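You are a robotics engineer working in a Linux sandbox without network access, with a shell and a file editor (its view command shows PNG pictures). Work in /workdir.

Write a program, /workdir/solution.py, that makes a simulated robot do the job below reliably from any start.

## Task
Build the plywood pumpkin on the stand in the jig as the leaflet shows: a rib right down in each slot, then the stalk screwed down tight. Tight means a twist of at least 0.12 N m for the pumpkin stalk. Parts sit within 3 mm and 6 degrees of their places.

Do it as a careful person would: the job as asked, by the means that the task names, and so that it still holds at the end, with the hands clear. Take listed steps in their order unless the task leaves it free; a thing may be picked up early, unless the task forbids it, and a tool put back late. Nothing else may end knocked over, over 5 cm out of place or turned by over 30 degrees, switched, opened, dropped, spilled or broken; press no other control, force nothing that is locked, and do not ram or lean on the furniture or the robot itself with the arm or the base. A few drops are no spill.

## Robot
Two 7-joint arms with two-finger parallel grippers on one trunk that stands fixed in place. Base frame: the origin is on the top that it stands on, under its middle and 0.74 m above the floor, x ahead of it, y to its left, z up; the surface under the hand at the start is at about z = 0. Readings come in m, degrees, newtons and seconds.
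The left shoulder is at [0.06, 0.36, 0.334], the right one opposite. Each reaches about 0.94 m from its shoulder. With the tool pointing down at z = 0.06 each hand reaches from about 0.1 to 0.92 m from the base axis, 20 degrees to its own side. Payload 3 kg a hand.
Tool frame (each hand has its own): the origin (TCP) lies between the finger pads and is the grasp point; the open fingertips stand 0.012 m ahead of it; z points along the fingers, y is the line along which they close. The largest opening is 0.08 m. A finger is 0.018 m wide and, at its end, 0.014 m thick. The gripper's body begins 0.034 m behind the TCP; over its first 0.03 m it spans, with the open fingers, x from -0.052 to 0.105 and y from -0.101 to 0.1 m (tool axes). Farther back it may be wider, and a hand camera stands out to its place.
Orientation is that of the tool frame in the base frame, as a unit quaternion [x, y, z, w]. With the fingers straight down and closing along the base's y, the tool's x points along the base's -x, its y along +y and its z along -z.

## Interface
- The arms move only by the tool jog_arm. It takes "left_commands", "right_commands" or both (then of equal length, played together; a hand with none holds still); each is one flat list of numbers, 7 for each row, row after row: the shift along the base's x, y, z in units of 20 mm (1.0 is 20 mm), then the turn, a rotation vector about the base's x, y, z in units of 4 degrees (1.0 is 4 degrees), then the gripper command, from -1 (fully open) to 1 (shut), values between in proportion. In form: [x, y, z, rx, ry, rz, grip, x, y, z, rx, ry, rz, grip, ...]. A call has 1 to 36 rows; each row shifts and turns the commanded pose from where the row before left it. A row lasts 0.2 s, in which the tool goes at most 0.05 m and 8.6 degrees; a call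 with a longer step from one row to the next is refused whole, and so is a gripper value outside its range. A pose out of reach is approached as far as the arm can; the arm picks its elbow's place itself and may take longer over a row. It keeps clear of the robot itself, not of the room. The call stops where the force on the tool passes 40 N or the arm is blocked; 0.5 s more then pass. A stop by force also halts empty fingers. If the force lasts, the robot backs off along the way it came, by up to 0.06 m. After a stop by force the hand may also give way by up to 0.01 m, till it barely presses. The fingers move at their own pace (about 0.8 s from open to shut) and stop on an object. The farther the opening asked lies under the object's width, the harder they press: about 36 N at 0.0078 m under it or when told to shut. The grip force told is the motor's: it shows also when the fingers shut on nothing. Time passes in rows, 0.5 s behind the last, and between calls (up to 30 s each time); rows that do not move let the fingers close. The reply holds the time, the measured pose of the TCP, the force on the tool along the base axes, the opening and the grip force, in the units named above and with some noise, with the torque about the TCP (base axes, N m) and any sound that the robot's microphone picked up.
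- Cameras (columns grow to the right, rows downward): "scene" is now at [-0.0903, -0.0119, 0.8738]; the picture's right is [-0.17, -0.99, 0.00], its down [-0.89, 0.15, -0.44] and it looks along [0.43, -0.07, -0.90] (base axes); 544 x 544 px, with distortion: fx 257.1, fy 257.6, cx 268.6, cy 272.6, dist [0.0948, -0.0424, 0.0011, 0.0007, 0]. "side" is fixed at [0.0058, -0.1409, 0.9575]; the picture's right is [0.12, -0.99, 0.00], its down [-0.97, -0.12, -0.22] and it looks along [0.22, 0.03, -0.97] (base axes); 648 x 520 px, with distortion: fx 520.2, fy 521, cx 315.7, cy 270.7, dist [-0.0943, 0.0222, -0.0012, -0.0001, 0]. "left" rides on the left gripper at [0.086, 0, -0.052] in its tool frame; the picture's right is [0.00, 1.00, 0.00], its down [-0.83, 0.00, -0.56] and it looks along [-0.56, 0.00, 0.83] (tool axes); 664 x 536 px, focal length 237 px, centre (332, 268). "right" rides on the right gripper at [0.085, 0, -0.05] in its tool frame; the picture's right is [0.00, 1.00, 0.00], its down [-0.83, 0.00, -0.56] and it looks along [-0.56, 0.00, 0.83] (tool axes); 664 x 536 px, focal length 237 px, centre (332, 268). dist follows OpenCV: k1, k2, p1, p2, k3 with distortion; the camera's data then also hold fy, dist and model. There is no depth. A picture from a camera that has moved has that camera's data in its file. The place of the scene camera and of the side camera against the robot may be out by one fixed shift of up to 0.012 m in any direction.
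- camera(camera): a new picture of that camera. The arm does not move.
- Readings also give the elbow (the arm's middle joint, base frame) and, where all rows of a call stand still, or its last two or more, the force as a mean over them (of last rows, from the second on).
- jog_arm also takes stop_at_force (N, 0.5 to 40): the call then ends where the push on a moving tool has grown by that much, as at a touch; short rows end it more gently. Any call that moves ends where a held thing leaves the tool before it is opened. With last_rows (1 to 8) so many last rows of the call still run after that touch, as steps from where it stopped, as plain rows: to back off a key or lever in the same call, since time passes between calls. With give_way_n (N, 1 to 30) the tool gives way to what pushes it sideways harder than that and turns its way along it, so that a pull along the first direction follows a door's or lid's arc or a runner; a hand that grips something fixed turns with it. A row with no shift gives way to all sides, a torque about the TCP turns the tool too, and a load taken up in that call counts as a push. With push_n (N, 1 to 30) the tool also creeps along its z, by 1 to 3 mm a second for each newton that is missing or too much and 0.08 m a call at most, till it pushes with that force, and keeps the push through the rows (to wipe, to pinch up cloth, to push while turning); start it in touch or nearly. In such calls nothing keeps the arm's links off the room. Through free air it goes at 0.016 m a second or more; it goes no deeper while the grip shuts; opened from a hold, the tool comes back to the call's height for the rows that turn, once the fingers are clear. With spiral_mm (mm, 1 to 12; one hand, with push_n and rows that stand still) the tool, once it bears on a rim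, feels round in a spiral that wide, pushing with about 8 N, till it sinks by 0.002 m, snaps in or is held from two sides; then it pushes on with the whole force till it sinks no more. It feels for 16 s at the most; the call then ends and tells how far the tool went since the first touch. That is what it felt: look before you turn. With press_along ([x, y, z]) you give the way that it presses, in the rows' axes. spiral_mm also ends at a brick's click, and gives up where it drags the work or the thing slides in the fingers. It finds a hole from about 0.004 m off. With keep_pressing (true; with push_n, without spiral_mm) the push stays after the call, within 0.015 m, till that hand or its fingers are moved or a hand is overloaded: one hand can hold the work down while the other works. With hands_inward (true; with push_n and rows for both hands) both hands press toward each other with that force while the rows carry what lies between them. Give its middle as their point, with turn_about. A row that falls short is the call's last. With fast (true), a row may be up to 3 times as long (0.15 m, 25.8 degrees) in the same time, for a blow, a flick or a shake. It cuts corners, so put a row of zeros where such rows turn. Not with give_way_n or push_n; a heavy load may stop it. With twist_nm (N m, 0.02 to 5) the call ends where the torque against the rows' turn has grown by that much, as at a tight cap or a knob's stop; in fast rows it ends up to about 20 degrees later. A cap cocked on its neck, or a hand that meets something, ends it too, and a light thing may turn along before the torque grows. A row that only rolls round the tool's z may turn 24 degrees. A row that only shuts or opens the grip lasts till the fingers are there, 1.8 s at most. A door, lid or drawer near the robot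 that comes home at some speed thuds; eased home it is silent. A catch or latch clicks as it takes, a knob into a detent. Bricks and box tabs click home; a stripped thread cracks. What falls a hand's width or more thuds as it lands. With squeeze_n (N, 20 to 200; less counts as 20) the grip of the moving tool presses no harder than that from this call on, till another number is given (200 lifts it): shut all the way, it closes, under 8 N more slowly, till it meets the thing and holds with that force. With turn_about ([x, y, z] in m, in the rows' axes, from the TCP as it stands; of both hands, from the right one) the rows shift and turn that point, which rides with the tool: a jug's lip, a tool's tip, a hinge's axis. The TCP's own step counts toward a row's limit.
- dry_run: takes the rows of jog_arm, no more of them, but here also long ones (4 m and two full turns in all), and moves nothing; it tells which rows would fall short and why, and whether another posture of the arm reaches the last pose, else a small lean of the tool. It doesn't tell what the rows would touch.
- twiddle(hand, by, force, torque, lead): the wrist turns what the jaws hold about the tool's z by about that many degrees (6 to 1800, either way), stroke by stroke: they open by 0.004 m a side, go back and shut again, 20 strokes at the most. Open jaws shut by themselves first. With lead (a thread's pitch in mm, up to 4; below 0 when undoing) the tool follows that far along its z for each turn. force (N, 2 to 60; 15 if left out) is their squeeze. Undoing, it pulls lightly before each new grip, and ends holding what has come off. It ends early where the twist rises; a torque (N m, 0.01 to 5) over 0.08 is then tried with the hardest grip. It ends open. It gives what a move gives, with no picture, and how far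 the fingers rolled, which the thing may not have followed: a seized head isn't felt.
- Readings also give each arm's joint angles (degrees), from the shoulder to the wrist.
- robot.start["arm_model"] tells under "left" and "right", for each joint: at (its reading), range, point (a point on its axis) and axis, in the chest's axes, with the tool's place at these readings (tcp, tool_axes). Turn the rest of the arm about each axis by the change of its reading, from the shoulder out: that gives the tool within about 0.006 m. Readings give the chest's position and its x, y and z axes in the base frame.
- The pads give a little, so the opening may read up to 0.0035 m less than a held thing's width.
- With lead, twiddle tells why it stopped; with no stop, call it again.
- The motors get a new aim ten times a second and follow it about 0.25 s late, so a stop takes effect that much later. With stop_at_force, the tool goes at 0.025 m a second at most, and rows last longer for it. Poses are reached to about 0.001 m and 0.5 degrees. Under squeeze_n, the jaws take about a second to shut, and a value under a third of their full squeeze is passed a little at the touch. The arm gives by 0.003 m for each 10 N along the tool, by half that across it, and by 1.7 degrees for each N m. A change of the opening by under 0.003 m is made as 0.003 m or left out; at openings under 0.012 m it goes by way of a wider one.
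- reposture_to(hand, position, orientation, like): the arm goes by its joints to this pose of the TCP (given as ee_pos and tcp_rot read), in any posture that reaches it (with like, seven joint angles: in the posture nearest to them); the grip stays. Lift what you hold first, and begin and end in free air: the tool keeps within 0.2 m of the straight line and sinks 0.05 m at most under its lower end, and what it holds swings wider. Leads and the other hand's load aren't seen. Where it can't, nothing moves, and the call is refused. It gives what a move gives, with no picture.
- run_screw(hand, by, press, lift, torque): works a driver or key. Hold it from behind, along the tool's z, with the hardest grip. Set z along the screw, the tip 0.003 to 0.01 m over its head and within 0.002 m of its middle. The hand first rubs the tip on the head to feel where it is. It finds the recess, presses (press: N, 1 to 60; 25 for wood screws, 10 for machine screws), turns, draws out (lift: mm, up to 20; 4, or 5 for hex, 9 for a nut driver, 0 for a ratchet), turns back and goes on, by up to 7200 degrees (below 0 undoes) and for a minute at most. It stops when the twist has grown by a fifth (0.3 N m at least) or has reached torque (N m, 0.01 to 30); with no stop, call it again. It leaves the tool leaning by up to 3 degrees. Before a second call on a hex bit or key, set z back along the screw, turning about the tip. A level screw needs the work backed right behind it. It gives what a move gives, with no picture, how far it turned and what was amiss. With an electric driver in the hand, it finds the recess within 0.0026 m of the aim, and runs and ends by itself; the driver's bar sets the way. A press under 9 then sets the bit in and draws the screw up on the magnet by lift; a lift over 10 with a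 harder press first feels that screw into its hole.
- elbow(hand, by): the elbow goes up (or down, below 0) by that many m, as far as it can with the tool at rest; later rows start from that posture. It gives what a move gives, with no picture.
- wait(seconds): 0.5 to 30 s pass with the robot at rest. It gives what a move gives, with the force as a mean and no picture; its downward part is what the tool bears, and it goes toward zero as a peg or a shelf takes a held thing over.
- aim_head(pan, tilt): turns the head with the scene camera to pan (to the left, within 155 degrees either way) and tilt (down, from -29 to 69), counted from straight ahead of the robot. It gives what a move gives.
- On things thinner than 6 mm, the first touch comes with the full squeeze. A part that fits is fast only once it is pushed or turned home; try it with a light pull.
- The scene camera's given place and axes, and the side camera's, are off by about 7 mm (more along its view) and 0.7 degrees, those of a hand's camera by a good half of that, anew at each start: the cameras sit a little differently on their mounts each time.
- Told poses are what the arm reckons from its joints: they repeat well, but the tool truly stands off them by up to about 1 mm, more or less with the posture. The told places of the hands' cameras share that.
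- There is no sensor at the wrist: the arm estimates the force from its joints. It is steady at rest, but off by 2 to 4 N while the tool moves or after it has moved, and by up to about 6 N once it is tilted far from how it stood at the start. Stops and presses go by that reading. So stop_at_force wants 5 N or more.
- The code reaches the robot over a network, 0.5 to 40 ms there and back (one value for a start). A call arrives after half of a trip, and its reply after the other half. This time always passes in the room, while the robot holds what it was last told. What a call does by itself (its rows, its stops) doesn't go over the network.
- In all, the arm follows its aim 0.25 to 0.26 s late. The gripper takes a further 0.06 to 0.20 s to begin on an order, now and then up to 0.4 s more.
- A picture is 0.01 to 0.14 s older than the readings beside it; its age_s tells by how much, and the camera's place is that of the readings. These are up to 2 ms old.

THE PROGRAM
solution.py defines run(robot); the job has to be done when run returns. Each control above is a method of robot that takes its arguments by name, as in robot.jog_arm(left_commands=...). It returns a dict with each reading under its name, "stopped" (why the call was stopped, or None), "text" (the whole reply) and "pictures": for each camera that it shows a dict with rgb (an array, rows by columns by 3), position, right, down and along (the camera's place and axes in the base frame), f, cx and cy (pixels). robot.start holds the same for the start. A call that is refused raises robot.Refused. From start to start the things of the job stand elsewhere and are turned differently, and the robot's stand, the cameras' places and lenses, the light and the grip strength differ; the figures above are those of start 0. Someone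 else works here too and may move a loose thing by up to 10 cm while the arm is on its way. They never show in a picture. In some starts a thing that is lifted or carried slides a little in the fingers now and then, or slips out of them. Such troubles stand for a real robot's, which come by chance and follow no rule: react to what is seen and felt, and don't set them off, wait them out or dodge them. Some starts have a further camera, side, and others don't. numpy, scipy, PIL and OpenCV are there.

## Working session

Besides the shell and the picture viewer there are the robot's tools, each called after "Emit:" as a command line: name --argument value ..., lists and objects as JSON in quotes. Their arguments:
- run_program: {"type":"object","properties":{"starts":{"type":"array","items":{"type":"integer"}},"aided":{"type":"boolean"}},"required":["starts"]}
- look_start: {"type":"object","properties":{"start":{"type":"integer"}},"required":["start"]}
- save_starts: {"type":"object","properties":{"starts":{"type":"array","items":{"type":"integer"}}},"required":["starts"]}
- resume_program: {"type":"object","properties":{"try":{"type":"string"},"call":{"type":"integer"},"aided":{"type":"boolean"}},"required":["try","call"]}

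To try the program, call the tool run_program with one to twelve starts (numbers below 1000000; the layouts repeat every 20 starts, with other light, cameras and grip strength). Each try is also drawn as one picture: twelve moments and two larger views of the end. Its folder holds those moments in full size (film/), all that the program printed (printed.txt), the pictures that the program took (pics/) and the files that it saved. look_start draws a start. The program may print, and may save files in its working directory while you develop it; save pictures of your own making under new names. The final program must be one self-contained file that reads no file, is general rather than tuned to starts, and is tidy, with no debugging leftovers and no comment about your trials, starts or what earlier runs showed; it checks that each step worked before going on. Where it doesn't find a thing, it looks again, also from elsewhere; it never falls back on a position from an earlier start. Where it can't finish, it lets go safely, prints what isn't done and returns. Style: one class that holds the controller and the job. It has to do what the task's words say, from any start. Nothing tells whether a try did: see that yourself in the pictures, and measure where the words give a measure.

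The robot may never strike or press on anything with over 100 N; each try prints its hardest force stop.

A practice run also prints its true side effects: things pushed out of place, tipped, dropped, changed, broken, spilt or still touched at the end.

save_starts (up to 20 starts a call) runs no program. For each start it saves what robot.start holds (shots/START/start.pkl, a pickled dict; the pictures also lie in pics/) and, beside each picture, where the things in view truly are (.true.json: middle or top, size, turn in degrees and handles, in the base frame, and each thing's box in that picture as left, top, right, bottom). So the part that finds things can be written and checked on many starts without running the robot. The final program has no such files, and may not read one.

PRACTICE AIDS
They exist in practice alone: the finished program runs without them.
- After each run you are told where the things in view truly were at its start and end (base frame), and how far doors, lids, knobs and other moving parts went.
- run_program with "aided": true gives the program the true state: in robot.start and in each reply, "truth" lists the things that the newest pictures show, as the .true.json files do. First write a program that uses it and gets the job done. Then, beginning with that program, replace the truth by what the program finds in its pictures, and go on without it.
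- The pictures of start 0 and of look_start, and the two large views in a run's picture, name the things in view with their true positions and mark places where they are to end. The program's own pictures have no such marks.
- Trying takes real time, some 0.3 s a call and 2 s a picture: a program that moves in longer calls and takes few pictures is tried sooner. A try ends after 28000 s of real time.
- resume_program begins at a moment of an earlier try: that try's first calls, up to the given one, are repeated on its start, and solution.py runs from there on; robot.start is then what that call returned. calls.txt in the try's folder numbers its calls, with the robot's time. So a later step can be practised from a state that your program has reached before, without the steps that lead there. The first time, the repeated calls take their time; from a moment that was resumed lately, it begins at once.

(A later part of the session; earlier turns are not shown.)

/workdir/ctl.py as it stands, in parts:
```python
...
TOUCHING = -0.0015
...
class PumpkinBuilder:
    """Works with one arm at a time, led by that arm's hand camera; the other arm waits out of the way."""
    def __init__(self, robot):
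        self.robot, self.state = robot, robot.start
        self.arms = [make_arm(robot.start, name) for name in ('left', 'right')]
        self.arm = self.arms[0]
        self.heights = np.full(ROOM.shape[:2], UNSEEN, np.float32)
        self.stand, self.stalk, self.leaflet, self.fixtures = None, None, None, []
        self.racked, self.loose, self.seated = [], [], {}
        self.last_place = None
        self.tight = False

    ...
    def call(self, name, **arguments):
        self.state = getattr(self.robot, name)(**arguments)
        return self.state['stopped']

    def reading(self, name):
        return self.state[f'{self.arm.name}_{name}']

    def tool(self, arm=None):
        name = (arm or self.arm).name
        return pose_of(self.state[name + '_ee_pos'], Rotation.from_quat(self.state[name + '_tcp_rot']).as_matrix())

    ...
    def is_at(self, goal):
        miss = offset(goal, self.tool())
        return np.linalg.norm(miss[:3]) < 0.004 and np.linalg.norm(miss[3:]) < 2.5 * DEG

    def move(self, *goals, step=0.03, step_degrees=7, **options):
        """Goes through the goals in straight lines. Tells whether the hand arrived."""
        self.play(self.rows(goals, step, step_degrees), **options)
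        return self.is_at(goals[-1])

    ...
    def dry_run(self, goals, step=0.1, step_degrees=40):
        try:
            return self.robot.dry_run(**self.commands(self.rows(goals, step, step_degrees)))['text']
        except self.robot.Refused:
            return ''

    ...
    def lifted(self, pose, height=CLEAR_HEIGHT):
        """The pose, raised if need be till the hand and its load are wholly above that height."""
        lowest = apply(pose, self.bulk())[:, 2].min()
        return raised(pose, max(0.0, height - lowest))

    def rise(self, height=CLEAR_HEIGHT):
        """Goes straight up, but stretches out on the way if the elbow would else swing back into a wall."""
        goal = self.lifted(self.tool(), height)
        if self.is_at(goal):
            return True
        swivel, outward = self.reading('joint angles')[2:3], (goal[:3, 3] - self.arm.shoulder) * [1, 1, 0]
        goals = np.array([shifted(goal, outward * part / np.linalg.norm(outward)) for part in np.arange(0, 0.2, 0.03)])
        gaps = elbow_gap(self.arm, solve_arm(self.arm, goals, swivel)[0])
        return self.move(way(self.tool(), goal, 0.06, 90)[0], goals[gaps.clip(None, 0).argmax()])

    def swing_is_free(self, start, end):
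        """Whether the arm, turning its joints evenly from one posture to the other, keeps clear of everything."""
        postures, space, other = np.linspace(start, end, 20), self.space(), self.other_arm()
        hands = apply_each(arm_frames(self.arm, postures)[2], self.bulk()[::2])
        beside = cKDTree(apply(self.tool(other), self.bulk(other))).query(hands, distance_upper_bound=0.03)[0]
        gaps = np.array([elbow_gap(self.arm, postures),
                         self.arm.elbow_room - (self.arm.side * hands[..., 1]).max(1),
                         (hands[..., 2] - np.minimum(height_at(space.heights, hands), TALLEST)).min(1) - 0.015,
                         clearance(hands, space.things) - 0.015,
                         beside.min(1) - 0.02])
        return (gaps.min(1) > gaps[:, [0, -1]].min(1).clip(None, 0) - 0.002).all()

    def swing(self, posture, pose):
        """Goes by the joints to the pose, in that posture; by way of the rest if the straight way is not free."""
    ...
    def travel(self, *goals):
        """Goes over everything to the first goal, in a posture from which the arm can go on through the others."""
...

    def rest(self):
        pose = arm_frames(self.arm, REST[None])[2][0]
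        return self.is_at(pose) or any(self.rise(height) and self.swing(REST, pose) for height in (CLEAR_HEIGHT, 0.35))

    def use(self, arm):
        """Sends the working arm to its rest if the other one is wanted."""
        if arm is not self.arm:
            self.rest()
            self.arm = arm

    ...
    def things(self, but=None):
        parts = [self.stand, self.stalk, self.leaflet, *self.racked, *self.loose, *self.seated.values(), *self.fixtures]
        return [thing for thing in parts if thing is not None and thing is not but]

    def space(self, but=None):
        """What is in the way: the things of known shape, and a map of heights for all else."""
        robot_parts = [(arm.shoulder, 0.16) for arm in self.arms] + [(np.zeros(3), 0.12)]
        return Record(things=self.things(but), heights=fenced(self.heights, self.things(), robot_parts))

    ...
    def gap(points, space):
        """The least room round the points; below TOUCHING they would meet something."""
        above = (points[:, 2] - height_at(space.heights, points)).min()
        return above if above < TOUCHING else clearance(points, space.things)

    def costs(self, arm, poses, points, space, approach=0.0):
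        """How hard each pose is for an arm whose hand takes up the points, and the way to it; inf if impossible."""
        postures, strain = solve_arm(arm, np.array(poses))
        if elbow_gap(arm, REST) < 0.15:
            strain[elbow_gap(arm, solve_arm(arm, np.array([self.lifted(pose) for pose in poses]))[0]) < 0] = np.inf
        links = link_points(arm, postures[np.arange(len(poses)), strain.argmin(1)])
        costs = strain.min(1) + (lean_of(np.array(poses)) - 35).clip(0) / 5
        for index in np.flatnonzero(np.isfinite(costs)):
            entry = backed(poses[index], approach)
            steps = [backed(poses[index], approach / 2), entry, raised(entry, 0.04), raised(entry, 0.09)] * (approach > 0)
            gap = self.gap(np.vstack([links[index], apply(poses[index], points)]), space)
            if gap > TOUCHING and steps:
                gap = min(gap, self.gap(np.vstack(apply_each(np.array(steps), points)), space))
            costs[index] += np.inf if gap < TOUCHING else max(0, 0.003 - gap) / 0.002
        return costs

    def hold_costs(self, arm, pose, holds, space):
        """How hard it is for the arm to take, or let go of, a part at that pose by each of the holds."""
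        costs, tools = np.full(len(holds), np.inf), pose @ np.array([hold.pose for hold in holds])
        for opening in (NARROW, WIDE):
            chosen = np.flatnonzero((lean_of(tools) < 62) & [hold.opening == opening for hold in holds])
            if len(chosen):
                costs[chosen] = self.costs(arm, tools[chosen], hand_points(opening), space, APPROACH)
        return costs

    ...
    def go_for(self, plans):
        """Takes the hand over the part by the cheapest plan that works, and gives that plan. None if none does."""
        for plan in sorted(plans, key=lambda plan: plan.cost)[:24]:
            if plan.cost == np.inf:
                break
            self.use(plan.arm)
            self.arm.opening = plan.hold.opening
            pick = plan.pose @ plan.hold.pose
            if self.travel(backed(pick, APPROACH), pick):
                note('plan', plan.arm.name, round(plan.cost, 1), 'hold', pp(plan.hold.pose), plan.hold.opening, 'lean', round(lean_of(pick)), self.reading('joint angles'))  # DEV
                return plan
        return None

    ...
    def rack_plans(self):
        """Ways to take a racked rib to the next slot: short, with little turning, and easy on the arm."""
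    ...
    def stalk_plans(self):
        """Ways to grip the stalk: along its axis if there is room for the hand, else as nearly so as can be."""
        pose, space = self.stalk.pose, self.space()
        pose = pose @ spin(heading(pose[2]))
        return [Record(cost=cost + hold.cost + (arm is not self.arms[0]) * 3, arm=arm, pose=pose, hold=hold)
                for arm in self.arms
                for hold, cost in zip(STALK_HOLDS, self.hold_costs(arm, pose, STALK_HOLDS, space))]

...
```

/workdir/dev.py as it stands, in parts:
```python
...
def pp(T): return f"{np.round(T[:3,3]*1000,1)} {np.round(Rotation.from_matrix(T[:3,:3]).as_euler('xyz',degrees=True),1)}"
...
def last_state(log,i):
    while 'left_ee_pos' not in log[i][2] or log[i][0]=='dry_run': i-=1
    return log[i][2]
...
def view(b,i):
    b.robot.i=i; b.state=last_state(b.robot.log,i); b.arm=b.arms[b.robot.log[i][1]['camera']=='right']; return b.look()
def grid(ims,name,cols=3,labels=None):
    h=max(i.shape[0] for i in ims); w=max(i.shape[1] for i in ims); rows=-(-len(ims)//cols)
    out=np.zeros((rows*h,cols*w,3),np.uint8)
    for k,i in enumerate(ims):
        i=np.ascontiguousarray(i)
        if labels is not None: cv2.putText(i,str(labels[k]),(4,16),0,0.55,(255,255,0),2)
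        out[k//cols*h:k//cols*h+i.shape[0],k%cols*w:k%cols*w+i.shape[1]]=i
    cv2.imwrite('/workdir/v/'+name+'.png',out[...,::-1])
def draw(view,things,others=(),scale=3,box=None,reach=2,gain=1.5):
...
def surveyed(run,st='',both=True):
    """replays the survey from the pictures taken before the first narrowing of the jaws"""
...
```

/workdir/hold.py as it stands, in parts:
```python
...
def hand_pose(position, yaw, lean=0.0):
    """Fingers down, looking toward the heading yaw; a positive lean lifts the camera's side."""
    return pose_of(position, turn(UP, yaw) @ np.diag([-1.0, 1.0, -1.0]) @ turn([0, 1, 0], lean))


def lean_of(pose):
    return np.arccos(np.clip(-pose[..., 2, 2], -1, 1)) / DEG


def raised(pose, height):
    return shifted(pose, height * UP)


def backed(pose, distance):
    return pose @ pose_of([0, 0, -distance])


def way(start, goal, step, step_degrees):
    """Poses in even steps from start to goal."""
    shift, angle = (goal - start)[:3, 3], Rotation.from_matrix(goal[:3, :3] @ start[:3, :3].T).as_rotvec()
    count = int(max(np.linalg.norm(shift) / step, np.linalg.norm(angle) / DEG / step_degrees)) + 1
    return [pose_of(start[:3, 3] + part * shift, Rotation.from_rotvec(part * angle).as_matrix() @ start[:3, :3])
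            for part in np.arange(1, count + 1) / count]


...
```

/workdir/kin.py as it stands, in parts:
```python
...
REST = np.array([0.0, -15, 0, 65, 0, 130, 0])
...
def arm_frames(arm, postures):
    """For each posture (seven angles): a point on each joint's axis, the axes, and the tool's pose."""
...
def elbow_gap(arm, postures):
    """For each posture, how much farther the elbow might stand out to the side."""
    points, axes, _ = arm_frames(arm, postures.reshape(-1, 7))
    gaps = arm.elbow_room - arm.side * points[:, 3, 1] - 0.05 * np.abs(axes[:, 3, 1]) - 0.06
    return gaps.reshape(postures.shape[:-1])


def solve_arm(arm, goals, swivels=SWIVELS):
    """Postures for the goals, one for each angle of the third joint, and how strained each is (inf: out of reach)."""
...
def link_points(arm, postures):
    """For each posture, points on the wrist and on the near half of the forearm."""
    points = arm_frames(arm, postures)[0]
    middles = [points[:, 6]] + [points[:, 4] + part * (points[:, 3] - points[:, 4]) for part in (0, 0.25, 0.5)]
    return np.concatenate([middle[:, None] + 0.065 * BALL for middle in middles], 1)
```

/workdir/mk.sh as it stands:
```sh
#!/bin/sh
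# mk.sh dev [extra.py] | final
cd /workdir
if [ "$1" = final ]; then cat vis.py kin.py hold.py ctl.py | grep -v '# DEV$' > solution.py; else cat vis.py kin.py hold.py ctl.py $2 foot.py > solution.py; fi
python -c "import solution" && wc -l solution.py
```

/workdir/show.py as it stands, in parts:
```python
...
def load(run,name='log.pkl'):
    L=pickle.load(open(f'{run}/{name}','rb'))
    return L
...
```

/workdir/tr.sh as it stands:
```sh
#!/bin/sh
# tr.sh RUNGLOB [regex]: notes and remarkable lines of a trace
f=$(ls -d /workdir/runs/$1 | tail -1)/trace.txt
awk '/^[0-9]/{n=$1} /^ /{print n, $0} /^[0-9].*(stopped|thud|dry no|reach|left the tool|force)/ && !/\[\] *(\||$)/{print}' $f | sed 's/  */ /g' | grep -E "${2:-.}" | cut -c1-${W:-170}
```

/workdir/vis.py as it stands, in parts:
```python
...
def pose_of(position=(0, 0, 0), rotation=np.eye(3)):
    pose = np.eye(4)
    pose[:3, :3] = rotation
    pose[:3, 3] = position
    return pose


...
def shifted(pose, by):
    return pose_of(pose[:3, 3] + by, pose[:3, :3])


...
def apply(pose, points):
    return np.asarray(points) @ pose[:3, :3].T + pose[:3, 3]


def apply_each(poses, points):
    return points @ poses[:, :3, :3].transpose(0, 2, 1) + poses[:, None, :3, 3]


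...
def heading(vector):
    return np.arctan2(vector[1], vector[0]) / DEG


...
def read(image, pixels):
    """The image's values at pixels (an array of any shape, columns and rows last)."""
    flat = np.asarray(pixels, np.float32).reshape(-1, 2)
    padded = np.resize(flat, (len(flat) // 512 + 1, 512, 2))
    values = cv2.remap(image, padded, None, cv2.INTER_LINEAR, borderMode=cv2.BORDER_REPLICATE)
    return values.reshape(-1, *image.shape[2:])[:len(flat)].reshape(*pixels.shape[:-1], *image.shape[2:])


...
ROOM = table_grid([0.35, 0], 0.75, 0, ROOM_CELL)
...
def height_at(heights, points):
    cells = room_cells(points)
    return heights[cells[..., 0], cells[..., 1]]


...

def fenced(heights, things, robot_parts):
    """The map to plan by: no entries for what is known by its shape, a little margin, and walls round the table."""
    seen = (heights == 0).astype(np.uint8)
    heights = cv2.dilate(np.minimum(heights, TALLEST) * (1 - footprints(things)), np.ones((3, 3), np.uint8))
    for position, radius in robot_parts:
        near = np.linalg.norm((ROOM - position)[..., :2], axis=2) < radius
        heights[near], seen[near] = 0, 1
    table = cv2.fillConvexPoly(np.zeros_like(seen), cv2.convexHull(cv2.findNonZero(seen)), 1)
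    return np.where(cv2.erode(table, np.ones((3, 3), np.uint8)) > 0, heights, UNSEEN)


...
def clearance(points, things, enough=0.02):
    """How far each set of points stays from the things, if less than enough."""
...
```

```bash
cd /workdir && W=230 ./tr.sh '014_start19' | grep -vE "^[0-9]+ (held|stand|pre|grip) |changed by as much"; grep -n "passed\|40 N" runs/014_start19/trace.txt | cut -c1-250
```

```text
2 jogr t3.3 [ 424.2 -499.4 362.7] w0.0802 F[-1.0, 2.0, 1.8] [] ['row 8 : the force on the tool passed its limit at 40 N (the '] 
2 NOSWING [ 14. -34. -31. 142. -18. 69. -5.] [ 0. -15. 0. 65. 0. 130. 0.]
2 NOSWING [ 14. -34. -31. 142. -18. 69. -5.] [ 0. -15. 0. 65. 0. 130. 0.]
7 dry no no clear posture reaches the last pose from here; it does with the tool turned by [-11.0, -11.0, 0.0] degrees about the base axes)
8 dry no no clear posture reaches the last pose from here; it does with the tool turned by [-11.0, -11.0, 0.0] degrees about the base axes)
41 survey 9 [-3.1 -1.5 -1.8] [-0.2 -0.1 0. ] [ 364.3 -185.4 0. ] [-0. 0.1 0.1] [0.93, 0.95, 0.97, 0.96, 0.95, 0.95, 0.97] [ 135.9 -258.1 0.1] [ 0.1 -0.1 -20.4] ('[ 488.9 -260.5 0.8] [-0. 0. 8.6]', 0.93) [0.56, 0.53]
67 survey [ 0.3 -0.4 -8.9] [-0.3 0.2 -0.5] [ 365.3 -185.1 -0. ] [-0. -0. 0.] 0.92
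71 plan right 19.9 hold [ 59. 0. 101.] [180. 0. 180.] 0.024 lean 0 [43.6, 11.5, 1.4, 132.9, -0.2, 35.4, -45.0]
79 carry 1
83 gap -0.1 [[0.1, 0.6], [0.3, 0.7]]
86 check 30 [ 0.2 0.1 -0.3] 0.92 58
91 plan right 14.3 hold [ 59. 0. 101.] [180. 0. 180.] 0.024 lean 0 [47.5, 5.7, 3.0, 141.4, -0.4, 33.0, -38.9]
99 carry 1
103 gap 0.3 [[0.5, -0.7], [0.3, -0.7]]
106 check 90 [-0. 0.1 0.9] 0.91 60
113 plan right 22.2 hold [ 59. 0. 101.] [180. 0. 180.] 0.024 lean 0 [52.5, 0.5, 4.5, 148.5, 0.2, 31.4, -33.3]
121 carry 1
125 gap 10.6 [[0.2, 0.2], [0.4, -0.1]]
126 SPIRAL gap -0.1
129 check 150 [0.2 0.1 0.7] 0.87 64
135 plan right 20.9 hold [ 59. 0. 101.] [180. 0. 180.] 0.024 lean 0 [-22.3, -11.0, 20.9, 161.3, 7.7, 29.3, 81.2]
143 carry 1
147 gap 0.3 [[0.1, 0.5], [0.3, 0.4]]
150 check 330 [ 0.2 -0. 0.3] 0.89 60
156 plan left 15.3 hold [ 59. 0. 101.] [180. 0. 180.] 0.024 lean 0 [59.7, 66.2, 19.2, 41.2, -18.0, 74.6, -16.9]
164 carry 1
168 gap -0.2 [[0.7, 0.4], [0.9, -0.0]]
171 check 270 [ 0.1 -0.2 0.4] 0.9 82
176 plan left 20.3 hold [ 59. 0. 101.] [180. 0. 180.] 0.024 lean 0 [51.4, 61.7, 38.4, 57.7, -35.4, 70.8, -4.6]
184 carry 1
188 gap -0.6 [[0.2, -0.2], [0.6, -0.5]]
191 check 210 [0.3 0.1 0.4] 0.8 85
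204 check 30 [ 0.4 0.2 -0.2] 0.92 304
204 check 90 [ 0.4 0.2 -0.1] 0.96 326
204 check 150 [ 0.6 0.2 -0. ] 0.94 311
204 check 210 [ 0.8 0. -0.3] 0.96 331
204 check 270 [ 0.2 0.2 -0.3] 0.95 302
204 check 330 [ 0.6 -0.2 0. ] 0.95 327
205 dry no w 1 (row 1: the arm would meet the other arm; short by 0.165 m and 46.0 degrees; no clear posture reaches the last pose from here)
206 dry no w 1 (row 1: the arm would meet the other arm; short by 0.165 m and 46.0 degrees; no clear posture reaches the last pose from here)
215 stalk at [ 135.7 -257.6 -0.3] [ -0. -0. -17.5] 0.9
216 dry no 1 (row 1: the arm would meet the other arm; short by 0.255 m and 138.0 degrees; no clear posture reaches the last pose from here)
217 dry no 1 (row 1: the arm would meet the other arm; short by 0.255 m and 138.0 degrees; no clear posture reaches the last pose from here)
218 dry no 1 (row 1: the arm would meet the other arm; short by 0.255 m and 153.0 degrees; no clear posture reaches the last pose from here)
219 dry no 1 (row 1: the arm would meet the other arm; short by 0.255 m and 153.0 degrees; no clear posture reaches the last pose from here)
220 dry no 1 (row 1: the arm would meet the other arm; short by 0.254 m and 124.0 degrees; no clear posture reaches the last pose from here)
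221 dry no 1 (row 1: the arm would meet the other arm; short by 0.254 m and 124.0 degrees; no clear posture reaches the last pose from here)
222 dry no 1 (row 1: the arm would meet the other arm; short by 0.256 m and 168.0 degrees; no clear posture reaches the last pose from here)
223 dry no 1 (row 1: the arm would meet the other arm; short by 0.256 m and 168.0 degrees; no clear posture reaches the last pose from here)
224 dry no 1 (row 1: the arm would meet the other arm; short by 0.253 m and 109.0 degrees; no clear posture reaches the last pose from here)
225 dry no 1 (row 1: the arm would meet the other arm; short by 0.253 m and 109.0 degrees; no clear posture reaches the last pose from here)
226 dry no 1 (row 1: the arm would meet the other arm; short by 0.256 m and 166.0 degrees; no clear posture reaches the last pose from here)
227 dry no 1 (row 1: the arm would meet the other arm; short by 0.256 m and 166.0 degrees; no clear posture reaches the last pose from here)
228 dry no w 1 (row 1: the arm would meet the other arm; short by 0.252 m and 94.0 degrees; no clear posture reaches the last pose from here)
229 dry no w 1 (row 1: the arm would meet the other arm; short by 0.252 m and 94.0 degrees; no clear posture reaches the last pose from here)
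230 dry no 1 (row 1: the arm would meet the other arm; short by 0.255 m and 151.0 degrees; no clear posture reaches the last pose from here)
231 dry no 1 (row 1: the arm would meet the other arm; short by 0.255 m and 151.0 degrees; no clear posture reaches the last pose from here)
232 dry no w 1 (row 1: the arm would meet the other arm; short by 0.252 m and 80.0 degrees; no clear posture reaches the last pose from here)
233 dry no w 1 (row 1: the arm would meet the other arm; short by 0.252 m and 80.0 degrees; no clear posture reaches the last pose from here)
234 dry no no clear posture reaches the last pose from here; it does with the tool turned by [-27.0, 12.0, 0.0] degrees about the base axes)
235 dry no no clear posture reaches the last pose from here; it does with the tool turned by [-27.0, 12.0, 0.0] degrees about the base axes)
236 dry no w 1 (row 1: the arm would meet the other arm; short by 0.248 m and 50.0 degrees; no clear posture reaches the last pose from here)
237 dry no w 1 (row 1: the arm would meet the other arm; short by 0.248 m and 50.0 degrees; no clear posture reaches the last pose from here)
238 dry no ow 1 (row 1: the arm would meet the other arm; short by 0.22 m and 32.0 degrees; no clear posture reaches the last pose from here)
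239 dry no ow 1 (row 1: the arm would meet the other arm; short by 0.22 m and 32.0 degrees; no clear posture reaches the last pose from here)
240 dry no ow 1 (row 1: the arm would meet the other arm; short by 0.22 m and 20.0 degrees; no clear posture reaches the last pose from here)
241 dry no ow 1 (row 1: the arm would meet the other arm; short by 0.22 m and 20.0 degrees; no clear posture reaches the last pose from here)
242 dry no row 1 (row 1: the arm would meet the other arm; short by 0.22 m and 7.0 degrees; no clear posture reaches the last pose from here)
243 dry no row 1 (row 1: the arm would meet the other arm; short by 0.22 m and 7.0 degrees; no clear posture reaches the last pose from here)
244 dry no w 1 (row 1: the arm would meet the other arm; short by 0.249 m and 62.0 degrees; no clear posture reaches the last pose from here)
245 dry no w 1 (row 1: the arm would meet the other arm; short by 0.249 m and 62.0 degrees; no clear posture reaches the last pose from here)
246 dry no ow 1 (row 1: the arm would meet the other arm; short by 0.231 m and 5.0 degrees; no clear posture reaches the last pose from here)
247 dry no ow 1 (row 1: the arm would meet the other arm; short by 0.231 m and 5.0 degrees; no clear posture reaches the last pose from here)
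248 dry no w 1 (row 1: the arm would meet the other arm; short by 0.246 m and 48.0 degrees; no clear posture reaches the last pose from here)
249 dry no w 1 (row 1: the arm would meet the other arm; short by 0.246 m and 48.0 degrees; no clear posture reaches the last pose from here)
250 dry no ow 1 (row 1: the arm would meet the other arm; short by 0.24 m and 20.0 degrees; no clear posture reaches the last pose from here)
251 dry no ow 1 (row 1: the arm would meet the other arm; short by 0.24 m and 20.0 degrees; no clear posture reaches the last pose from here)
252 dry no w 1 (row 1: the arm would meet the other arm; short by 0.244 m and 33.0 degrees; no clear posture reaches the last pose from here)
253 dry no w 1 (row 1: the arm would meet the other arm; short by 0.244 m and 33.0 degrees; no clear posture reaches the last pose from here)
254 dry no ow 1 (row 1: the arm would meet the other arm; short by 0.25 m and 77.0 degrees; no clear posture reaches the last pose from here)
255 dry no ow 1 (row 1: the arm would meet the other arm; short by 0.25 m and 77.0 degrees; no clear posture reaches the last pose from here)
256 dry no 1 (row 1: the arm would meet the other arm; short by 0.255 m and 136.0 degrees; no clear posture reaches the last pose from here)
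257 dry no 1 (row 1: the arm would meet the other arm; short by 0.255 m and 136.0 degrees; no clear posture reaches the last pose from here)
258 dry no 1 (row 1: the arm would meet the other arm; short by 0.254 m and 122.0 degrees; no clear posture reaches the last pose from here)
259 dry no 1 (row 1: the arm would meet the other arm; short by 0.254 m and 122.0 degrees; no clear posture reaches the last pose from here)
260 dry no w 1 (row 1: the arm would meet the other arm; short by 0.251 m and 91.0 degrees; no clear posture reaches the last pose from here)
261 dry no w 1 (row 1: the arm would meet the other arm; short by 0.251 m and 91.0 degrees; no clear posture reaches the last pose from here)
262 dry no 1 (row 1: the arm would meet the other arm; short by 0.252 m and 107.0 degrees; no clear posture reaches the last pose from here)
263 dry no 1 (row 1: the arm would meet the other arm; short by 0.252 m and 107.0 degrees; no clear posture reaches the last pose from here)
2:2 jogr t3.3 [ 424.2 -499.4  362.7] w0.0802 F[-1.0, 2.0, 1.8] [] ['row 8 : the force on the tool passed its limit at 40 N (the '] 
```

```bash
cd /workdir; python - <<'E'
import pickle,numpy as np
for s in range(20):
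    d=pickle.load(open(f'shots/{s}/start.pkl','rb'))
    print(s,*[(np.round(d[h+'_ee_pos'],2).tolist(),np.round(d[h+'_joint angles']).astype(int).tolist(),round(d[h+'_elbow'][1],2)) for h in('left','right')])
E
W=200 ./tr.sh '014_start4' 'held stalk|STALK'; cat > t27.py <<'E'
from dev import *
b,L=surveyed('014','start4')
ims=[draw(view(b,i),[],box=(200,150,464,445),scale=1.5) for i in (264,270,276,280,284,289)]
grid(ims,'a',3)
E
python t27.py
```

```text
0 ([0.48, 0.03, 0.26], [34, 3, 4, 126, 0, 51, 38], 0.3) ([0.35, -0.33, 0.36], [1, -49, 4, 157, 3, 72, 3], -0.36)
1 ([0.56, 0.04, 0.27], [28, 10, 4, 114, -1, 55, 33], 0.29) ([0.5, -0.35, 0.34], [2, -20, 0, 139, 0, 61, 2], -0.36)
2 ([0.6, -0.01, 0.32], [30, 20, 5, 93, -2, 67, 35], 0.26) ([0.42, -0.42, 0.35], [-8, -34, -1, 148, -1, 66, -9], -0.35)
3 ([0.61, 0.12, 0.3], [20, 11, 4, 110, -1, 60, 25], 0.31) ([0.51, -0.42, 0.27], [-8, -11, 1, 141, 0, 50, -7], -0.36)
4 ([0.67, 0.01, 0.25], [30, 32, 0, 84, 0, 64, 30], 0.24) ([0.49, -0.4, 0.31], [-7, -19, 2, 143, 1, 57, -6], -0.35)
5 ([0.68, 0.01, 0.27], [27, 31, 2, 83, -1, 65, 30], 0.25) ([0.38, -0.41, 0.27], [-13, -37, 4, 163, 3, 54, -12], -0.33)
6 ([0.55, 0.1, 0.25], [37, 7, -9, 122, 1, 51, 27], 0.3) ([0.44, -0.33, 0.25], [1, -22, 2, 155, 1, 47, 3], -0.36)
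7 ([0.67, 0.05, 0.26], [24, 28, 4, 91, -2, 62, 28], 0.27) ([0.52, -0.42, 0.25], [-8, -8, 0, 140, 0, 47, -8], -0.36)
8 ([0.61, 0.03, 0.28], [27, 19, 5, 101, -2, 60, 32], 0.27) ([0.4, -0.39, 0.26], [-10, -32, 5, 161, 3, 51, -8], -0.34)
9 ([0.53, 0.0, 0.34], [30, 6, 7, 109, -1, 64, 38], 0.29) ([0.41, -0.41, 0.35], [-8, -36, 0, 150, 0, 66, -8], -0.34)
10 ([0.66, 0.03, 0.28], [24, 27, 5, 88, -3, 65, 30], 0.26) ([0.42, -0.37, 0.34], [0, -34, -1, 150, -1, 65, 0], -0.36)
11 ([0.61, 0.07, 0.28], [24, 14, 5, 107, -1, 59, 29], 0.29) ([0.5, -0.44, 0.31], [-10, -16, 0, 140, 0, 57, -10], -0.36)
12 ([0.69, 0.05, 0.29], [24, 31, 2, 81, -1, 68, 27], 0.26) ([0.4, -0.34, 0.31], [0, -36, 3, 155, 2, 60, 2], -0.36)
13 ([0.61, -0.04, 0.27], [32, 25, 4, 92, -2, 62, 38], 0.24) ([0.4, -0.38, 0.34], [-2, -38, -1, 153, -1, 65, -3], -0.36)
14 ([0.59, 0.07, 0.34], [24, 9, 5, 106, -1, 65, 29], 0.3) ([0.37, -0.42, 0.3], [-11, -40, 1, 161, 0, 59, -11], -0.33)
15 ([0.56, 0.0, 0.34], [31, 11, 6, 103, -1, 66, 37], 0.28) ([0.52, -0.38, 0.35], [-4, -15, 2, 133, 0, 62, -3], -0.36)
16 ([0.53, 0.09, 0.3], [25, 1, 5, 121, 0, 57, 30], 0.32) ([0.46, -0.35, 0.32], [0, -25, 2, 146, 1, 59, 2], -0.36)
17 ([0.57, 0.09, 0.28], [22, 8, 6, 117, -1, 55, 28], 0.31) ([0.55, -0.43, 0.27], [-8, -5, 0, 135, 0, 50, -8], -0.37)
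18 ([0.6, 0.07, 0.28], [24, 14, 4, 108, -1, 58, 29], 0.29) ([0.47, -0.4, 0.35], [-6, -24, 1, 142, 0, 63, -5], -0.35)
19 ([0.52, 0.0, 0.28], [33, 10, 5, 115, -1, 56, 39], 0.28) ([0.32, -0.46, 0.31], [6, -56, -26, 164, -22, 71, -1], -0.42)
270 STALK SLID
270 held stalk [ 0. -0. 40.2] [ 179.9 -0.2 -169.4] 0.88
276 held stalk [ 0.1 0. 40.3] [-179.9 0.1 -166.9] 0.81
278 held stalk [ 0.1 0. 40.2] [ 180. 0.3 -168.5] 0.81
280 held stalk [ 0.2 0. 40.2] [ 180. 0.2 -167.3] 0.8
284 held stalk [ 0.2 -0. 40.2] [ 180. 0.3 -167.3] 0.86
    survey 10 [ 2.1 -4.3 -4.4] [-0.2 -0.   0.1] [ 365. -135.    0.] [0.  0.  0.1] [0.93, 0.95, 0.95, 0.95, 0.97, 0.95, 0.96] [ 184.8 -216.9   -0.2] [ -0.   -0.1 -10.2] ('[ 474.6 -176.5    1. ] [-0.   0.   0.5]', 0.92) [0.64, 0.49]
```

View /workdir/v/a.png

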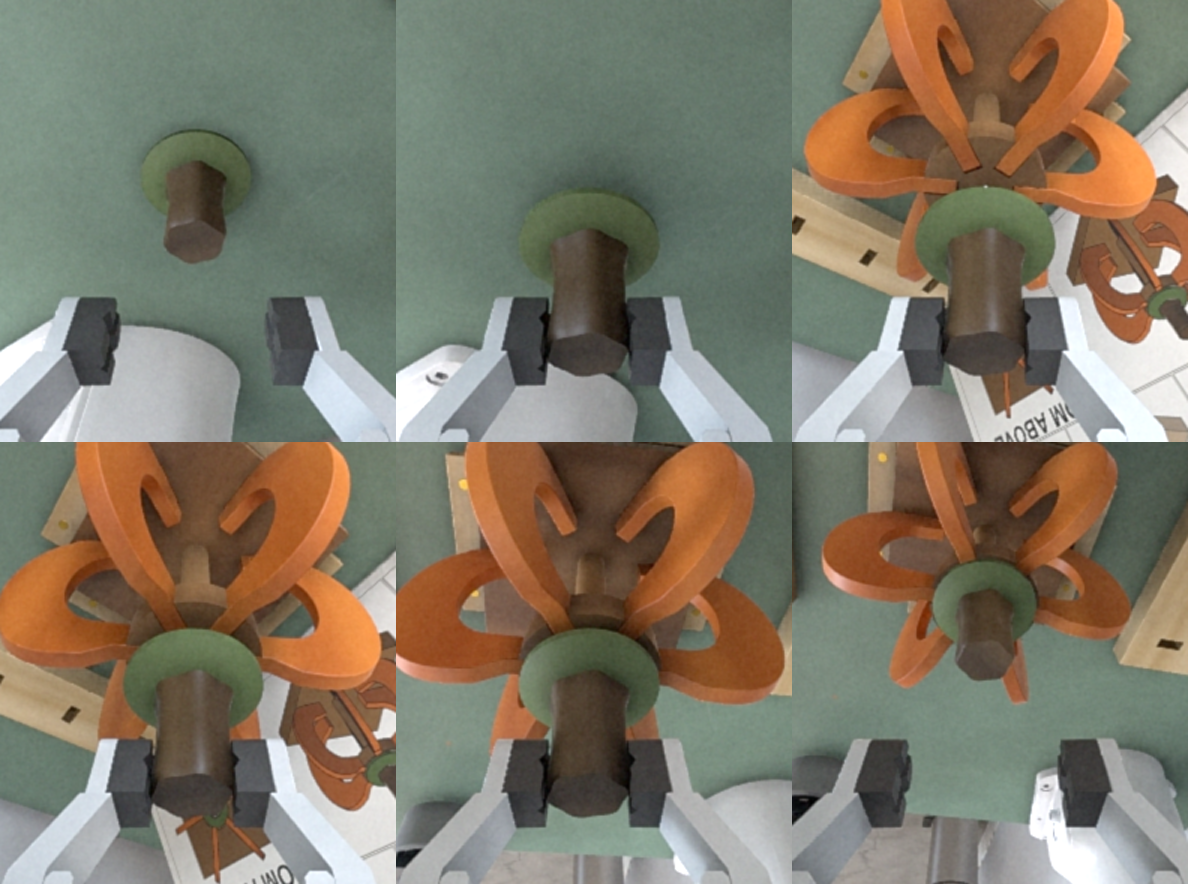

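```bash
cd /workdir && python - <<'E'
def rep(s,a,b):
    assert s.count(a)==1,(a,s.count(a)); return s.replace(a,b)
def between(s,a,b,new):
    i=s.index(a); j=s.index(b,i); return s[:i]+new+s[j:]
s=open('ctl.py').read()
s=between(s,'        """Goes straight up, but','    def swing_is_free','''        """Goes straight up, but also forward if the elbow would else swing back and out to the side."""
        goal = self.lifted(self.tool(), height)
        if self.is_at(goal):
            return True
        goals = np.array([shifted(goal, [ahead, 0, 0]) for ahead in np.arange(0, 0.2, 0.03)])
        gaps = elbow_gap(self.arm, solve_arm(self.arm, goals, self.reading('joint angles')[2:3])[0])
        return self.move(way(self.tool(), goal, 0.06, 90)[0], goals[gaps.clip(None, 0).argmax()])

''')
s=between(s,'    def rest(self):','    def use(self','''    def rest(self):
        """Takes the hand high up to the arm's own side."""
        pose = arm_frames(self.arm, REST[None])[2][0]
        if not (self.is_at(pose) or (self.rise() and self.swing(REST, pose))):
            self.rise(0.35)
            self.move(pose_of(pose[:3, 3] * [1.1, 0.85, 0.7], self.tool()[:3, :3]))
            self.swing(REST, pose)

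''')
open('ctl.py','w').write(s)
E
cat > ex7.py <<'E'

def run(robot):
    b=PumpkinBuilder(robot); L,R=b.arms
    for b.arm in b.arms: b.rise(0.35); b.rest()
    b.arm=L; b.travel(hand_pose([0.25,-0.05,0.3],-90))
    def ok(p):
        t=b.dry_run([p],4,360); return '#' if 'every row' in t else '+' if 'another posture' in t else '.'
    S=np.array([0.136,-0.257,0.028]); base=np.array([0.06,-0.36,0.028]); u=(S-base)/np.linalg.norm(S-base)
    for q in ([0,-15,0,65,0,130,0],[53,0,-53,50,0,130,0],[-37,0,37,50,0,130,0],[0,30,0,30,0,120,0],[0,-50,0,65,0,150,0]):
        b.arm=R; q=np.array(q,float); P=arm_frames(R,q[None])[2][0]
        robot.reposture_to(hand='right',position=P[:3,3].tolist(),orientation=Rotation.from_matrix(P[:3,:3]).as_quat().tolist(),like=q.tolist())
        b.call('wait',seconds=0.5); print(b.reading('joint angles')); b.arm=L
        for r in (0.128,0.145,0.16):
            print(r,''.join(ok(hand_pose(base+u*r,-127+d)) for d in (-45,-20,0,20,45,160,180,200)))
    b.arm=R; b.rest(); b.arm=L
    for r in (0.10,0.115,0.128,0.145):
        for lean in (-32,-22,-12,12,22,32):
            print(r,lean,''.join(ok(hand_pose(base+u*r,-127+d+180*(lean>0),lean)) for d in (-40,-20,0,20,40)))
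E
./mk.sh dev ex7.py
```

```text
1891 solution.py
```

Emit:
run_program --starts '[19]' --aided true

```text
start 19: the program ran to its end; ended at 34 s after 258 calls; force stops 0; side effects: none; picture: runs/015_start19/film.png
truly, at the start (base frame, m): pumpkin rib middle [0.3, 0.001, 0.067], turned 90.0 degrees; pumpkin rib middle [0.365, 0.001, 0.067], turned 90.0 degrees; pumpkin rib middle [0.43, 0.001, 0.067], turned 90.0 degrees; pumpkin rib middle [0.3, -0.371, 0.067], turned -90.0 degrees; pumpkin rib middle [0.365, -0.371, 0.067], turned -90.0 degrees; pumpkin rib middle [0.43, -0.371, 0.067], turned -90.0 degrees; pumpkin stalk middle [0.136, -0.257, 0.021], turned 167.0 degrees; pumpkin leaflet middle [0.585, -0.246, 0.133], turned -82.0 degrees; bow-tie wedge middle [0.395, 0.15, 0.007], turned -20.0 degrees; slotted oak stand middle [0.365, -0.185, 0.064], turned -90.0 degrees; bow-tie wedge middle [0.325, 0.15, 0.007], turned -120.0 degrees; grooved frame rail middle [0.36, 0.22, 0.011], turned 0.0 degrees; grooved frame rail middle [0.36, 0.29, 0.011], turned 0.0 degrees
truly, at the end (base frame, m): pumpkin rib middle [0.3, 0.001, 0.067], turned 90.0 degrees; pumpkin rib middle [0.365, 0.001, 0.067], turned 90.0 degrees; pumpkin rib middle [0.43, 0.001, 0.067], turned 90.0 degrees; pumpkin rib middle [0.3, -0.371, 0.067], turned -90.0 degrees; pumpkin rib middle [0.365, -0.371, 0.067], turned -90.0 degrees; pumpkin rib middle [0.43, -0.371, 0.067], turned -90.0 degrees; pumpkin stalk middle [0.136, -0.257, 0.021], turned 167.0 degrees; slotted oak stand middle [0.365, -0.185, 0.064], turned -90.0 degrees; bow-tie wedge middle [0.325, 0.15, 0.007], turned -120.0 degrees; bow-tie wedge middle [0.395, 0.15, 0.007], turned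 -20.0 degrees; grooved frame rail middle [0.36, 0.22, 0.011], turned 0.0 degrees; pumpkin leaflet middle [0.585, -0.246, 0.133], turned -82.0 degrees
[0.3, -14.8, -0.2, 64.7, -0.2, 130.3, 0.2]
0.128 ........
0.145 ........
0.16 .###....
[40.2, 0.1, -40.6, 49.9, 0.4, 130.1, 0.1]
0.128 ........
0.145 ........
0.16 .###....
[40.2, 0.1, -40.6, 49.9, 0.4, 130.1, 0.1]
0.128 ........
0.145 ........
0.16 .###....
[2.2, 30.2, -5.3, 29.8, 3.1, 120.2, -0.8]
0.128 ........
0.145 ........
0.16 .###....
[0.0, -50.0, -0.1, 65.1, 0.0, 150.0, 0.1]
0.128 ........
0.145 ........
0.16 .###....
0.1 -32 .....
0.1 -22 .....
0.1 -12 .....
0.1 12 .....
0.1 22 .....
0.1 32 .....
0.115 -32 .....
0.115 -22 .....
0.115 -12 .....
0.115 12 .....
0.115 22 .....
0.115 32 .....
0.128 -32 .###.
0.128 -22 .....
0.128 -12 .....
0.128 12 .....
0.128 22 .....
0.128 32 .....
0.145 -32 #####
0.145 -22 #####
0.145 -12 .....
0.145 12 .....
0.145 22 .....
0.145 32 .....
-0.42 []
```

```bash
cd /workdir; python - <<'E'
def rep(s,a,b):
    assert s.count(a)==1,(a,s.count(a)); return s.replace(a,b)
def between(s,a,b,new):
    i=s.index(a); j=s.index(b,i); return s[:i]+new+s[j:]
s=open('ctl.py').read()
s=between(s,'    def costs(self','    def hold_costs','''    def costs(self, arm, poses, points, space, approach=0.0):
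        """How hard each pose is for an arm whose hand takes up the points, and the way to it; inf if impossible."""
        poses = np.array(poses)
        hands = apply_each(poses, points[::2])
        from_robot = np.min([np.linalg.norm(hands[..., :2] - column[:2], axis=2).min(1) for column in self.columns], 0)
        costs = (0.105 - from_robot).clip(0) / 0.002 + (lean_of(poses) - 35).clip(0) / 5
        costs[(from_robot < 0.06) | ((hands[..., 2] - height_at(space.heights, hands)).min(1) < TOUCHING)] = np.inf
        possible = np.flatnonzero(np.isfinite(costs))
        if not len(possible):
            return costs
        postures, strain = solve_arm(arm, poses[possible])
        if elbow_gap(arm, REST) < 0.1:
            strain[elbow_gap(arm, solve_arm(arm, np.array([self.lifted(pose) for pose in poses[possible]]))[0]) < 0] = np.inf
        costs[possible] += strain.min(1)
        for index, links in zip(possible, link_points(arm, postures[np.arange(len(possible)), strain.argmin(1)])):
            gap = self.gap(np.vstack([links, apply(poses[index], points)]), space) if costs[index] < np.inf else -1
            if gap > TOUCHING and approach:
                entry = backed(poses[index], approach)
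                steps = np.array([backed(poses[index], approach / 2), entry, raised(entry, 0.04), raised(entry, 0.09)])
                gap = min(gap, self.gap(np.vstack(apply_each(steps, points)), space))
            costs[index] += np.inf if gap < TOUCHING else max(0, 0.003 - gap) / 0.002
        return costs

''')
s=rep(s,"        robot_parts = [(arm.shoulder, 0.16) for arm in self.arms] + [(np.zeros(3), 0.12)]\n        return Record(things=self.things(but), heights=fenced(self.heights, self.things(), robot_parts))",
"        return Record(things=self.things(but), heights=fenced(self.heights, self.things(), self.columns))")
s=rep(s,"        self.heights = np.full","        self.columns = [arm.shoulder for arm in self.arms] + [np.array(robot.start['chest position'])]\n        self.heights = np.full")
s=rep(s,"return above if above < TOUCHING else clearance(points, space.things)","return above if above < TOUCHING else clearance(points, space.things, 0.005)")
s=rep(s,"key=lambda plan: plan.cost)[:24]:","key=lambda plan: plan.cost)[:80]:")
open('ctl.py','w').write(s)
s=open('vis.py').read()
s=rep(s,"def fenced(heights, things, robot_parts):","def fenced(heights, things, columns):")
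s=rep(s,"""    for position, radius in robot_parts:
        near = np.linalg.norm((ROOM - position)[..., :2], axis=2) < radius
""","""    for column in columns:
        near = np.linalg.norm((ROOM - column)[..., :2], axis=2) < 0.16
""")
open('vis.py','w').write(s)
E
cat > t28.py <<'E'
from dev import *
import cProfile,pstats
pr=cProfile.Profile(); pr.enable()
b,L=surveyed('014','start19')
pr.disable(); pstats.Stats(pr).sort_stats('cumtime').print_stats(12)
b.state=last_state(L,71); b.arm=b.arms[1]
pr=cProfile.Profile(); pr.enable()
P=b.rack_plans()
pr.disable(); pstats.Stats(pr).sort_stats('tottime').print_stats(6)
P=sorted(b.stalk_plans(),key=lambda p:p.cost)
for p in P[:14]: print(p.arm.name,round(p.cost,1),pp(p.hold.pose),round(heading(-(p.pose@p.hold.pose)[:3,0])))
E
python t28.py | grep -v '^$' | cut -c1-150
```

```text
    survey 9 [-3.1 -1.5 -1.8] [-0.2 -0.1  0. ] [ 364.3 -185.4    0. ] [-0.   0.1  0.1] [0.93, 0.95, 0.96, 0.96, 0.95, 0.95, 0.97] [ 135.9 -258.1    0.
         3756066 function calls (3756020 primitive calls) in 13.625 seconds
   Ordered by: cumulative time
   List reduced from 444 to 12 due to restriction <12>
   ncalls  tottime  percall  cumtime  percall filename:lineno(function)
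        1    0.000    0.000   13.625   13.625 /workdir/dev.py:57(surveyed)
       16    0.006    0.000    7.809    0.488 <string>:506(find_stand)
       17    0.040    0.002    7.061    0.415 <string>:486(best_turn)
     4320    0.031    0.000    6.887    0.002 <string>:497(correlate)
     4320    6.811    0.002    6.811    0.002 {filter2D}
        2    0.001    0.000    6.167    3.083 <string>:1287(calibrate)
      976    0.001    0.000    5.174    0.005 <string>:520(<genexpr>)
      960    0.042    0.000    5.173    0.005 <string>:515(score)
        1    0.001    0.001    5.098    5.098 <string>:1275(take_stock)
      162    0.155    0.001    4.374    0.027 <string>:347(fit)
        1    0.001    0.001    3.090    3.090 <string>:551(find_standing_ribs)
     1242    0.285    0.000    2.847    0.002 <string>:301(find_edges)
         1781268 function calls in 5.109 seconds
   Ordered by: internal time
   List reduced from 197 to 6 due to restriction <6>
   ncalls  tottime  percall  cumtime  percall filename:lineno(function)
   217419    1.968    0.000    1.968    0.000 {method 'reduce' of 'numpy.ufunc' objects}
     1656    0.640    0.000    3.231    0.002 <string>:448(clearance)
    61948    0.435    0.000    0.440    0.000 <string>:48(apply)
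     1272    0.424    0.000    0.562    0.000 <string>:773(arm_frames)
       48    0.248    0.005    1.429    0.030 <string>:793(solve_arm)
left 18.4 [ 0.  0. 28.] [180.   0.  30.] -127
left 18.6 [ 0.  0. 36.] [180.  32.  30.] -127
left 20.3 [ 0.  0. 30.] [180.  32.  15.] -142
left 20.5 [ 0.  0. 28.] [180.   0.  45.] -112
left 20.5 [ 0.  0. 28.] [180.   0.  15.] -142
left 20.7 [ 0.  0. 30.] [180.  32.  45.] -112
left 21.1 [ 0.  0. 30.] [180.  32.  30.] -127
left 21.4 [ 0.  0. 36.] [180.  32.  15.] -142
left 21.6 [ 0.  0. 30.] [180.  22.  30.] -127
left 21.7 [ 0.  0. 36.] [180.  32.  45.] -112
left 22.6 [ 0.  0. 36.] [180.  22.  30.] -127
left 23.7 [ 0.  0. 30.] [180.  22.  15.] -142
left 24.0 [ 0.  0. 30.] [180.  22.  45.] -112
left 24.8 [ 0.  0. 36.] [180.  22.  15.] -142
```

```bash
cd /workdir && ./mk.sh dev
```

```text
1880 solution.py
```

Emit:
run_program --starts '[19,8,1,2]' --aided true

```text
start 19: the program ran to its end; ended at 515 s after 334 calls; force stops 0; side effects: none; picture: runs/016_start19/film.png
truly, at the start (base frame, m): pumpkin rib middle [0.3, 0.001, 0.067], turned 90.0 degrees; pumpkin rib middle [0.365, 0.001, 0.067], turned 90.0 degrees; pumpkin rib middle [0.43, 0.001, 0.067], turned 90.0 degrees; pumpkin rib middle [0.3, -0.371, 0.067], turned -90.0 degrees; pumpkin rib middle [0.365, -0.371, 0.067], turned -90.0 degrees; pumpkin rib middle [0.43, -0.371, 0.067], turned -90.0 degrees; pumpkin stalk middle [0.136, -0.257, 0.021], turned 167.0 degrees; pumpkin leaflet middle [0.585, -0.246, 0.133], turned -82.0 degrees; bow-tie wedge middle [0.395, 0.15, 0.007], turned -20.0 degrees; slotted oak stand middle [0.365, -0.185, 0.064], turned -90.0 degrees; bow-tie wedge middle [0.325, 0.15, 0.007], turned -120.0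 degrees; grooved frame rail middle [0.36, 0.22, 0.011], turned 0.0 degrees; grooved frame rail middle [0.36, 0.29, 0.011], turned 0.0 degrees
truly, at the end (base frame, m): pumpkin rib middle [0.322, -0.16, 0.067], turned 150.0 degrees; pumpkin rib middle [0.365, -0.135, 0.067], turned 90.0 degrees; pumpkin rib middle [0.409, -0.16, 0.067], turned 30.0 degrees; pumpkin rib middle [0.322, -0.21, 0.067], turned -150.0 degrees; pumpkin rib middle [0.365, -0.235, 0.067], turned -90.0 degrees; pumpkin rib middle [0.408, -0.21, 0.067], turned -30.0 degrees; pumpkin stalk middle [0.365, -0.185, 0.139], turned 135.0 degrees
Done: six ribs are down in their slots and the stalk is tight.
-0.426 ['NOSWING [']

start 8: the program ran to its end; ended at 479 s after 369 calls; force stops 0; side effects: none; picture: runs/016_start8/film.png
truly, at the start (base frame, m): pumpkin rib middle [0.25, 0.051, 0.067], turned 90.0 degrees; pumpkin rib middle [0.315, 0.051, 0.067], turned 90.0 degrees; pumpkin rib middle [0.38, 0.051, 0.067], turned 90.0 degrees; pumpkin rib middle [0.25, -0.321, 0.067], turned -90.0 degrees; pumpkin rib middle [0.315, -0.321, 0.067], turned -90.0 degrees; pumpkin rib middle [0.38, -0.321, 0.067], turned -90.0 degrees; pumpkin stalk middle [0.067, -0.179, 0.021], turned 42.0 degrees; pumpkin leaflet middle [0.542, -0.126, 0.133], turned -86.0 degrees; slotted oak stand middle [0.315, -0.135, 0.064], turned -90.0 degrees; bow-tie wedge middle [0.345, 0.2, 0.007], turned -20.0 degrees
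truly, at the end (base frame, m): pumpkin rib middle [0.271, -0.11, 0.067], turned 150.0 degrees; pumpkin rib middle [0.315, -0.085, 0.067], turned 90.0 degrees; pumpkin rib middle [0.358, -0.11, 0.067], turned 30.0 degrees; pumpkin rib middle [0.271, -0.16, 0.067], turned -150.0 degrees; pumpkin rib middle [0.314, -0.185, 0.067], turned -90.0 degrees; pumpkin rib middle [0.358, -0.16, 0.067], turned -30.0 degrees; pumpkin stalk middle [0.315, -0.135, 0.139], turned 121.0 degrees
Done: six ribs are down in their slots and the stalk is tight.
-0.396 []

start 1: the program ran to its end; ended at 481 s after 283 calls; force stops 0; side effects: none; picture: runs/016_start1/film.png
truly, at the start (base frame, m): pumpkin rib middle [0.3, 0.051, 0.067], turned 90.0 degrees; pumpkin rib middle [0.365, 0.051, 0.067], turned 90.0 degrees; pumpkin rib middle [0.43, 0.051, 0.067], turned 90.0 degrees; pumpkin rib middle [0.3, -0.321, 0.067], turned -90.0 degrees; pumpkin rib middle [0.365, -0.321, 0.067], turned -90.0 degrees; pumpkin rib middle [0.43, -0.321, 0.067], turned -90.0 degrees; pumpkin stalk middle [0.187, -0.118, 0.021], turned -105.0 degrees; pumpkin leaflet middle [0.615, -0.135, 0.133], turned -90.0 degrees; bow-tie wedge middle [0.395, 0.2, 0.007], turned -20.0 degrees; slotted oak stand middle [0.365, -0.135, 0.064], turned -90.0 degrees; bow-tie wedge middle [0.325, 0.2, 0.007], turned -120.0 degrees; grooved frame rail middle [0.36, 0.27, 0.011], turned 0.0 degrees; grooved frame rail middle [0.36, 0.34, 0.011], turned 0.0 degrees
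truly, at the end (base frame, m): pumpkin rib middle [0.322, -0.11, 0.067], turned 150.0 degrees; pumpkin rib middle [0.365, -0.085, 0.067], turned 90.0 degrees; pumpkin rib middle [0.409, -0.11, 0.067], turned 31.0 degrees; pumpkin rib middle [0.322, -0.16, 0.067], turned -149.0 degrees; pumpkin rib middle [0.365, -0.185, 0.067], turned -89.0 degrees; pumpkin rib middle [0.409, -0.16, 0.067], turned -30.0 degrees; pumpkin stalk middle [0.365, -0.135, 0.139], turned -124.0 degrees
Done: six ribs are down in their slots and the stalk is tight.
-0.376 ['BACKOFF', 'LOST stal']

start 2: the program ran to its end; ended at 521 s after 297 calls; force stops 0; side effects: none; picture: runs/016_start2/film.png
truly, at the start (base frame, m): pumpkin rib middle [0.3, 0.051, 0.067], turned 90.0 degrees; pumpkin rib middle [0.365, 0.051, 0.067], turned 90.0 degrees; pumpkin rib middle [0.43, 0.051, 0.067], turned 90.0 degrees; pumpkin rib middle [0.3, -0.321, 0.067], turned -90.0 degrees; pumpkin rib middle [0.365, -0.321, 0.067], turned -90.0 degrees; pumpkin rib middle [0.43, -0.321, 0.067], turned -90.0 degrees; pumpkin stalk middle [0.176, -0.257, 0.021], turned -142.0 degrees; pumpkin leaflet middle [0.589, -0.212, 0.133], turned -86.0 degrees; slotted oak stand middle [0.365, -0.135, 0.064], turned -90.0 degrees; bow-tie wedge middle [0.395, 0.2, 0.007], turned -20.0 degrees
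truly, at the end (base frame, m): pumpkin rib middle [0.322, -0.109, 0.067], turned 149.0 degrees; pumpkin rib middle [0.366, -0.085, 0.067], turned 89.0 degrees; pumpkin rib middle [0.409, -0.111, 0.067], turned 29.0 degrees; pumpkin rib middle [0.321, -0.159, 0.067], turned -151.0 degrees; pumpkin rib middle [0.364, -0.185, 0.067], turned -92.0 degrees; pumpkin rib middle [0.408, -0.161, 0.067], turned -31.0 degrees; pumpkin stalk middle [0.365, -0.135, 0.139], turned -66.0 degrees
Done: six ribs are down in their slots and the stalk is tight.
-0.377 []
```

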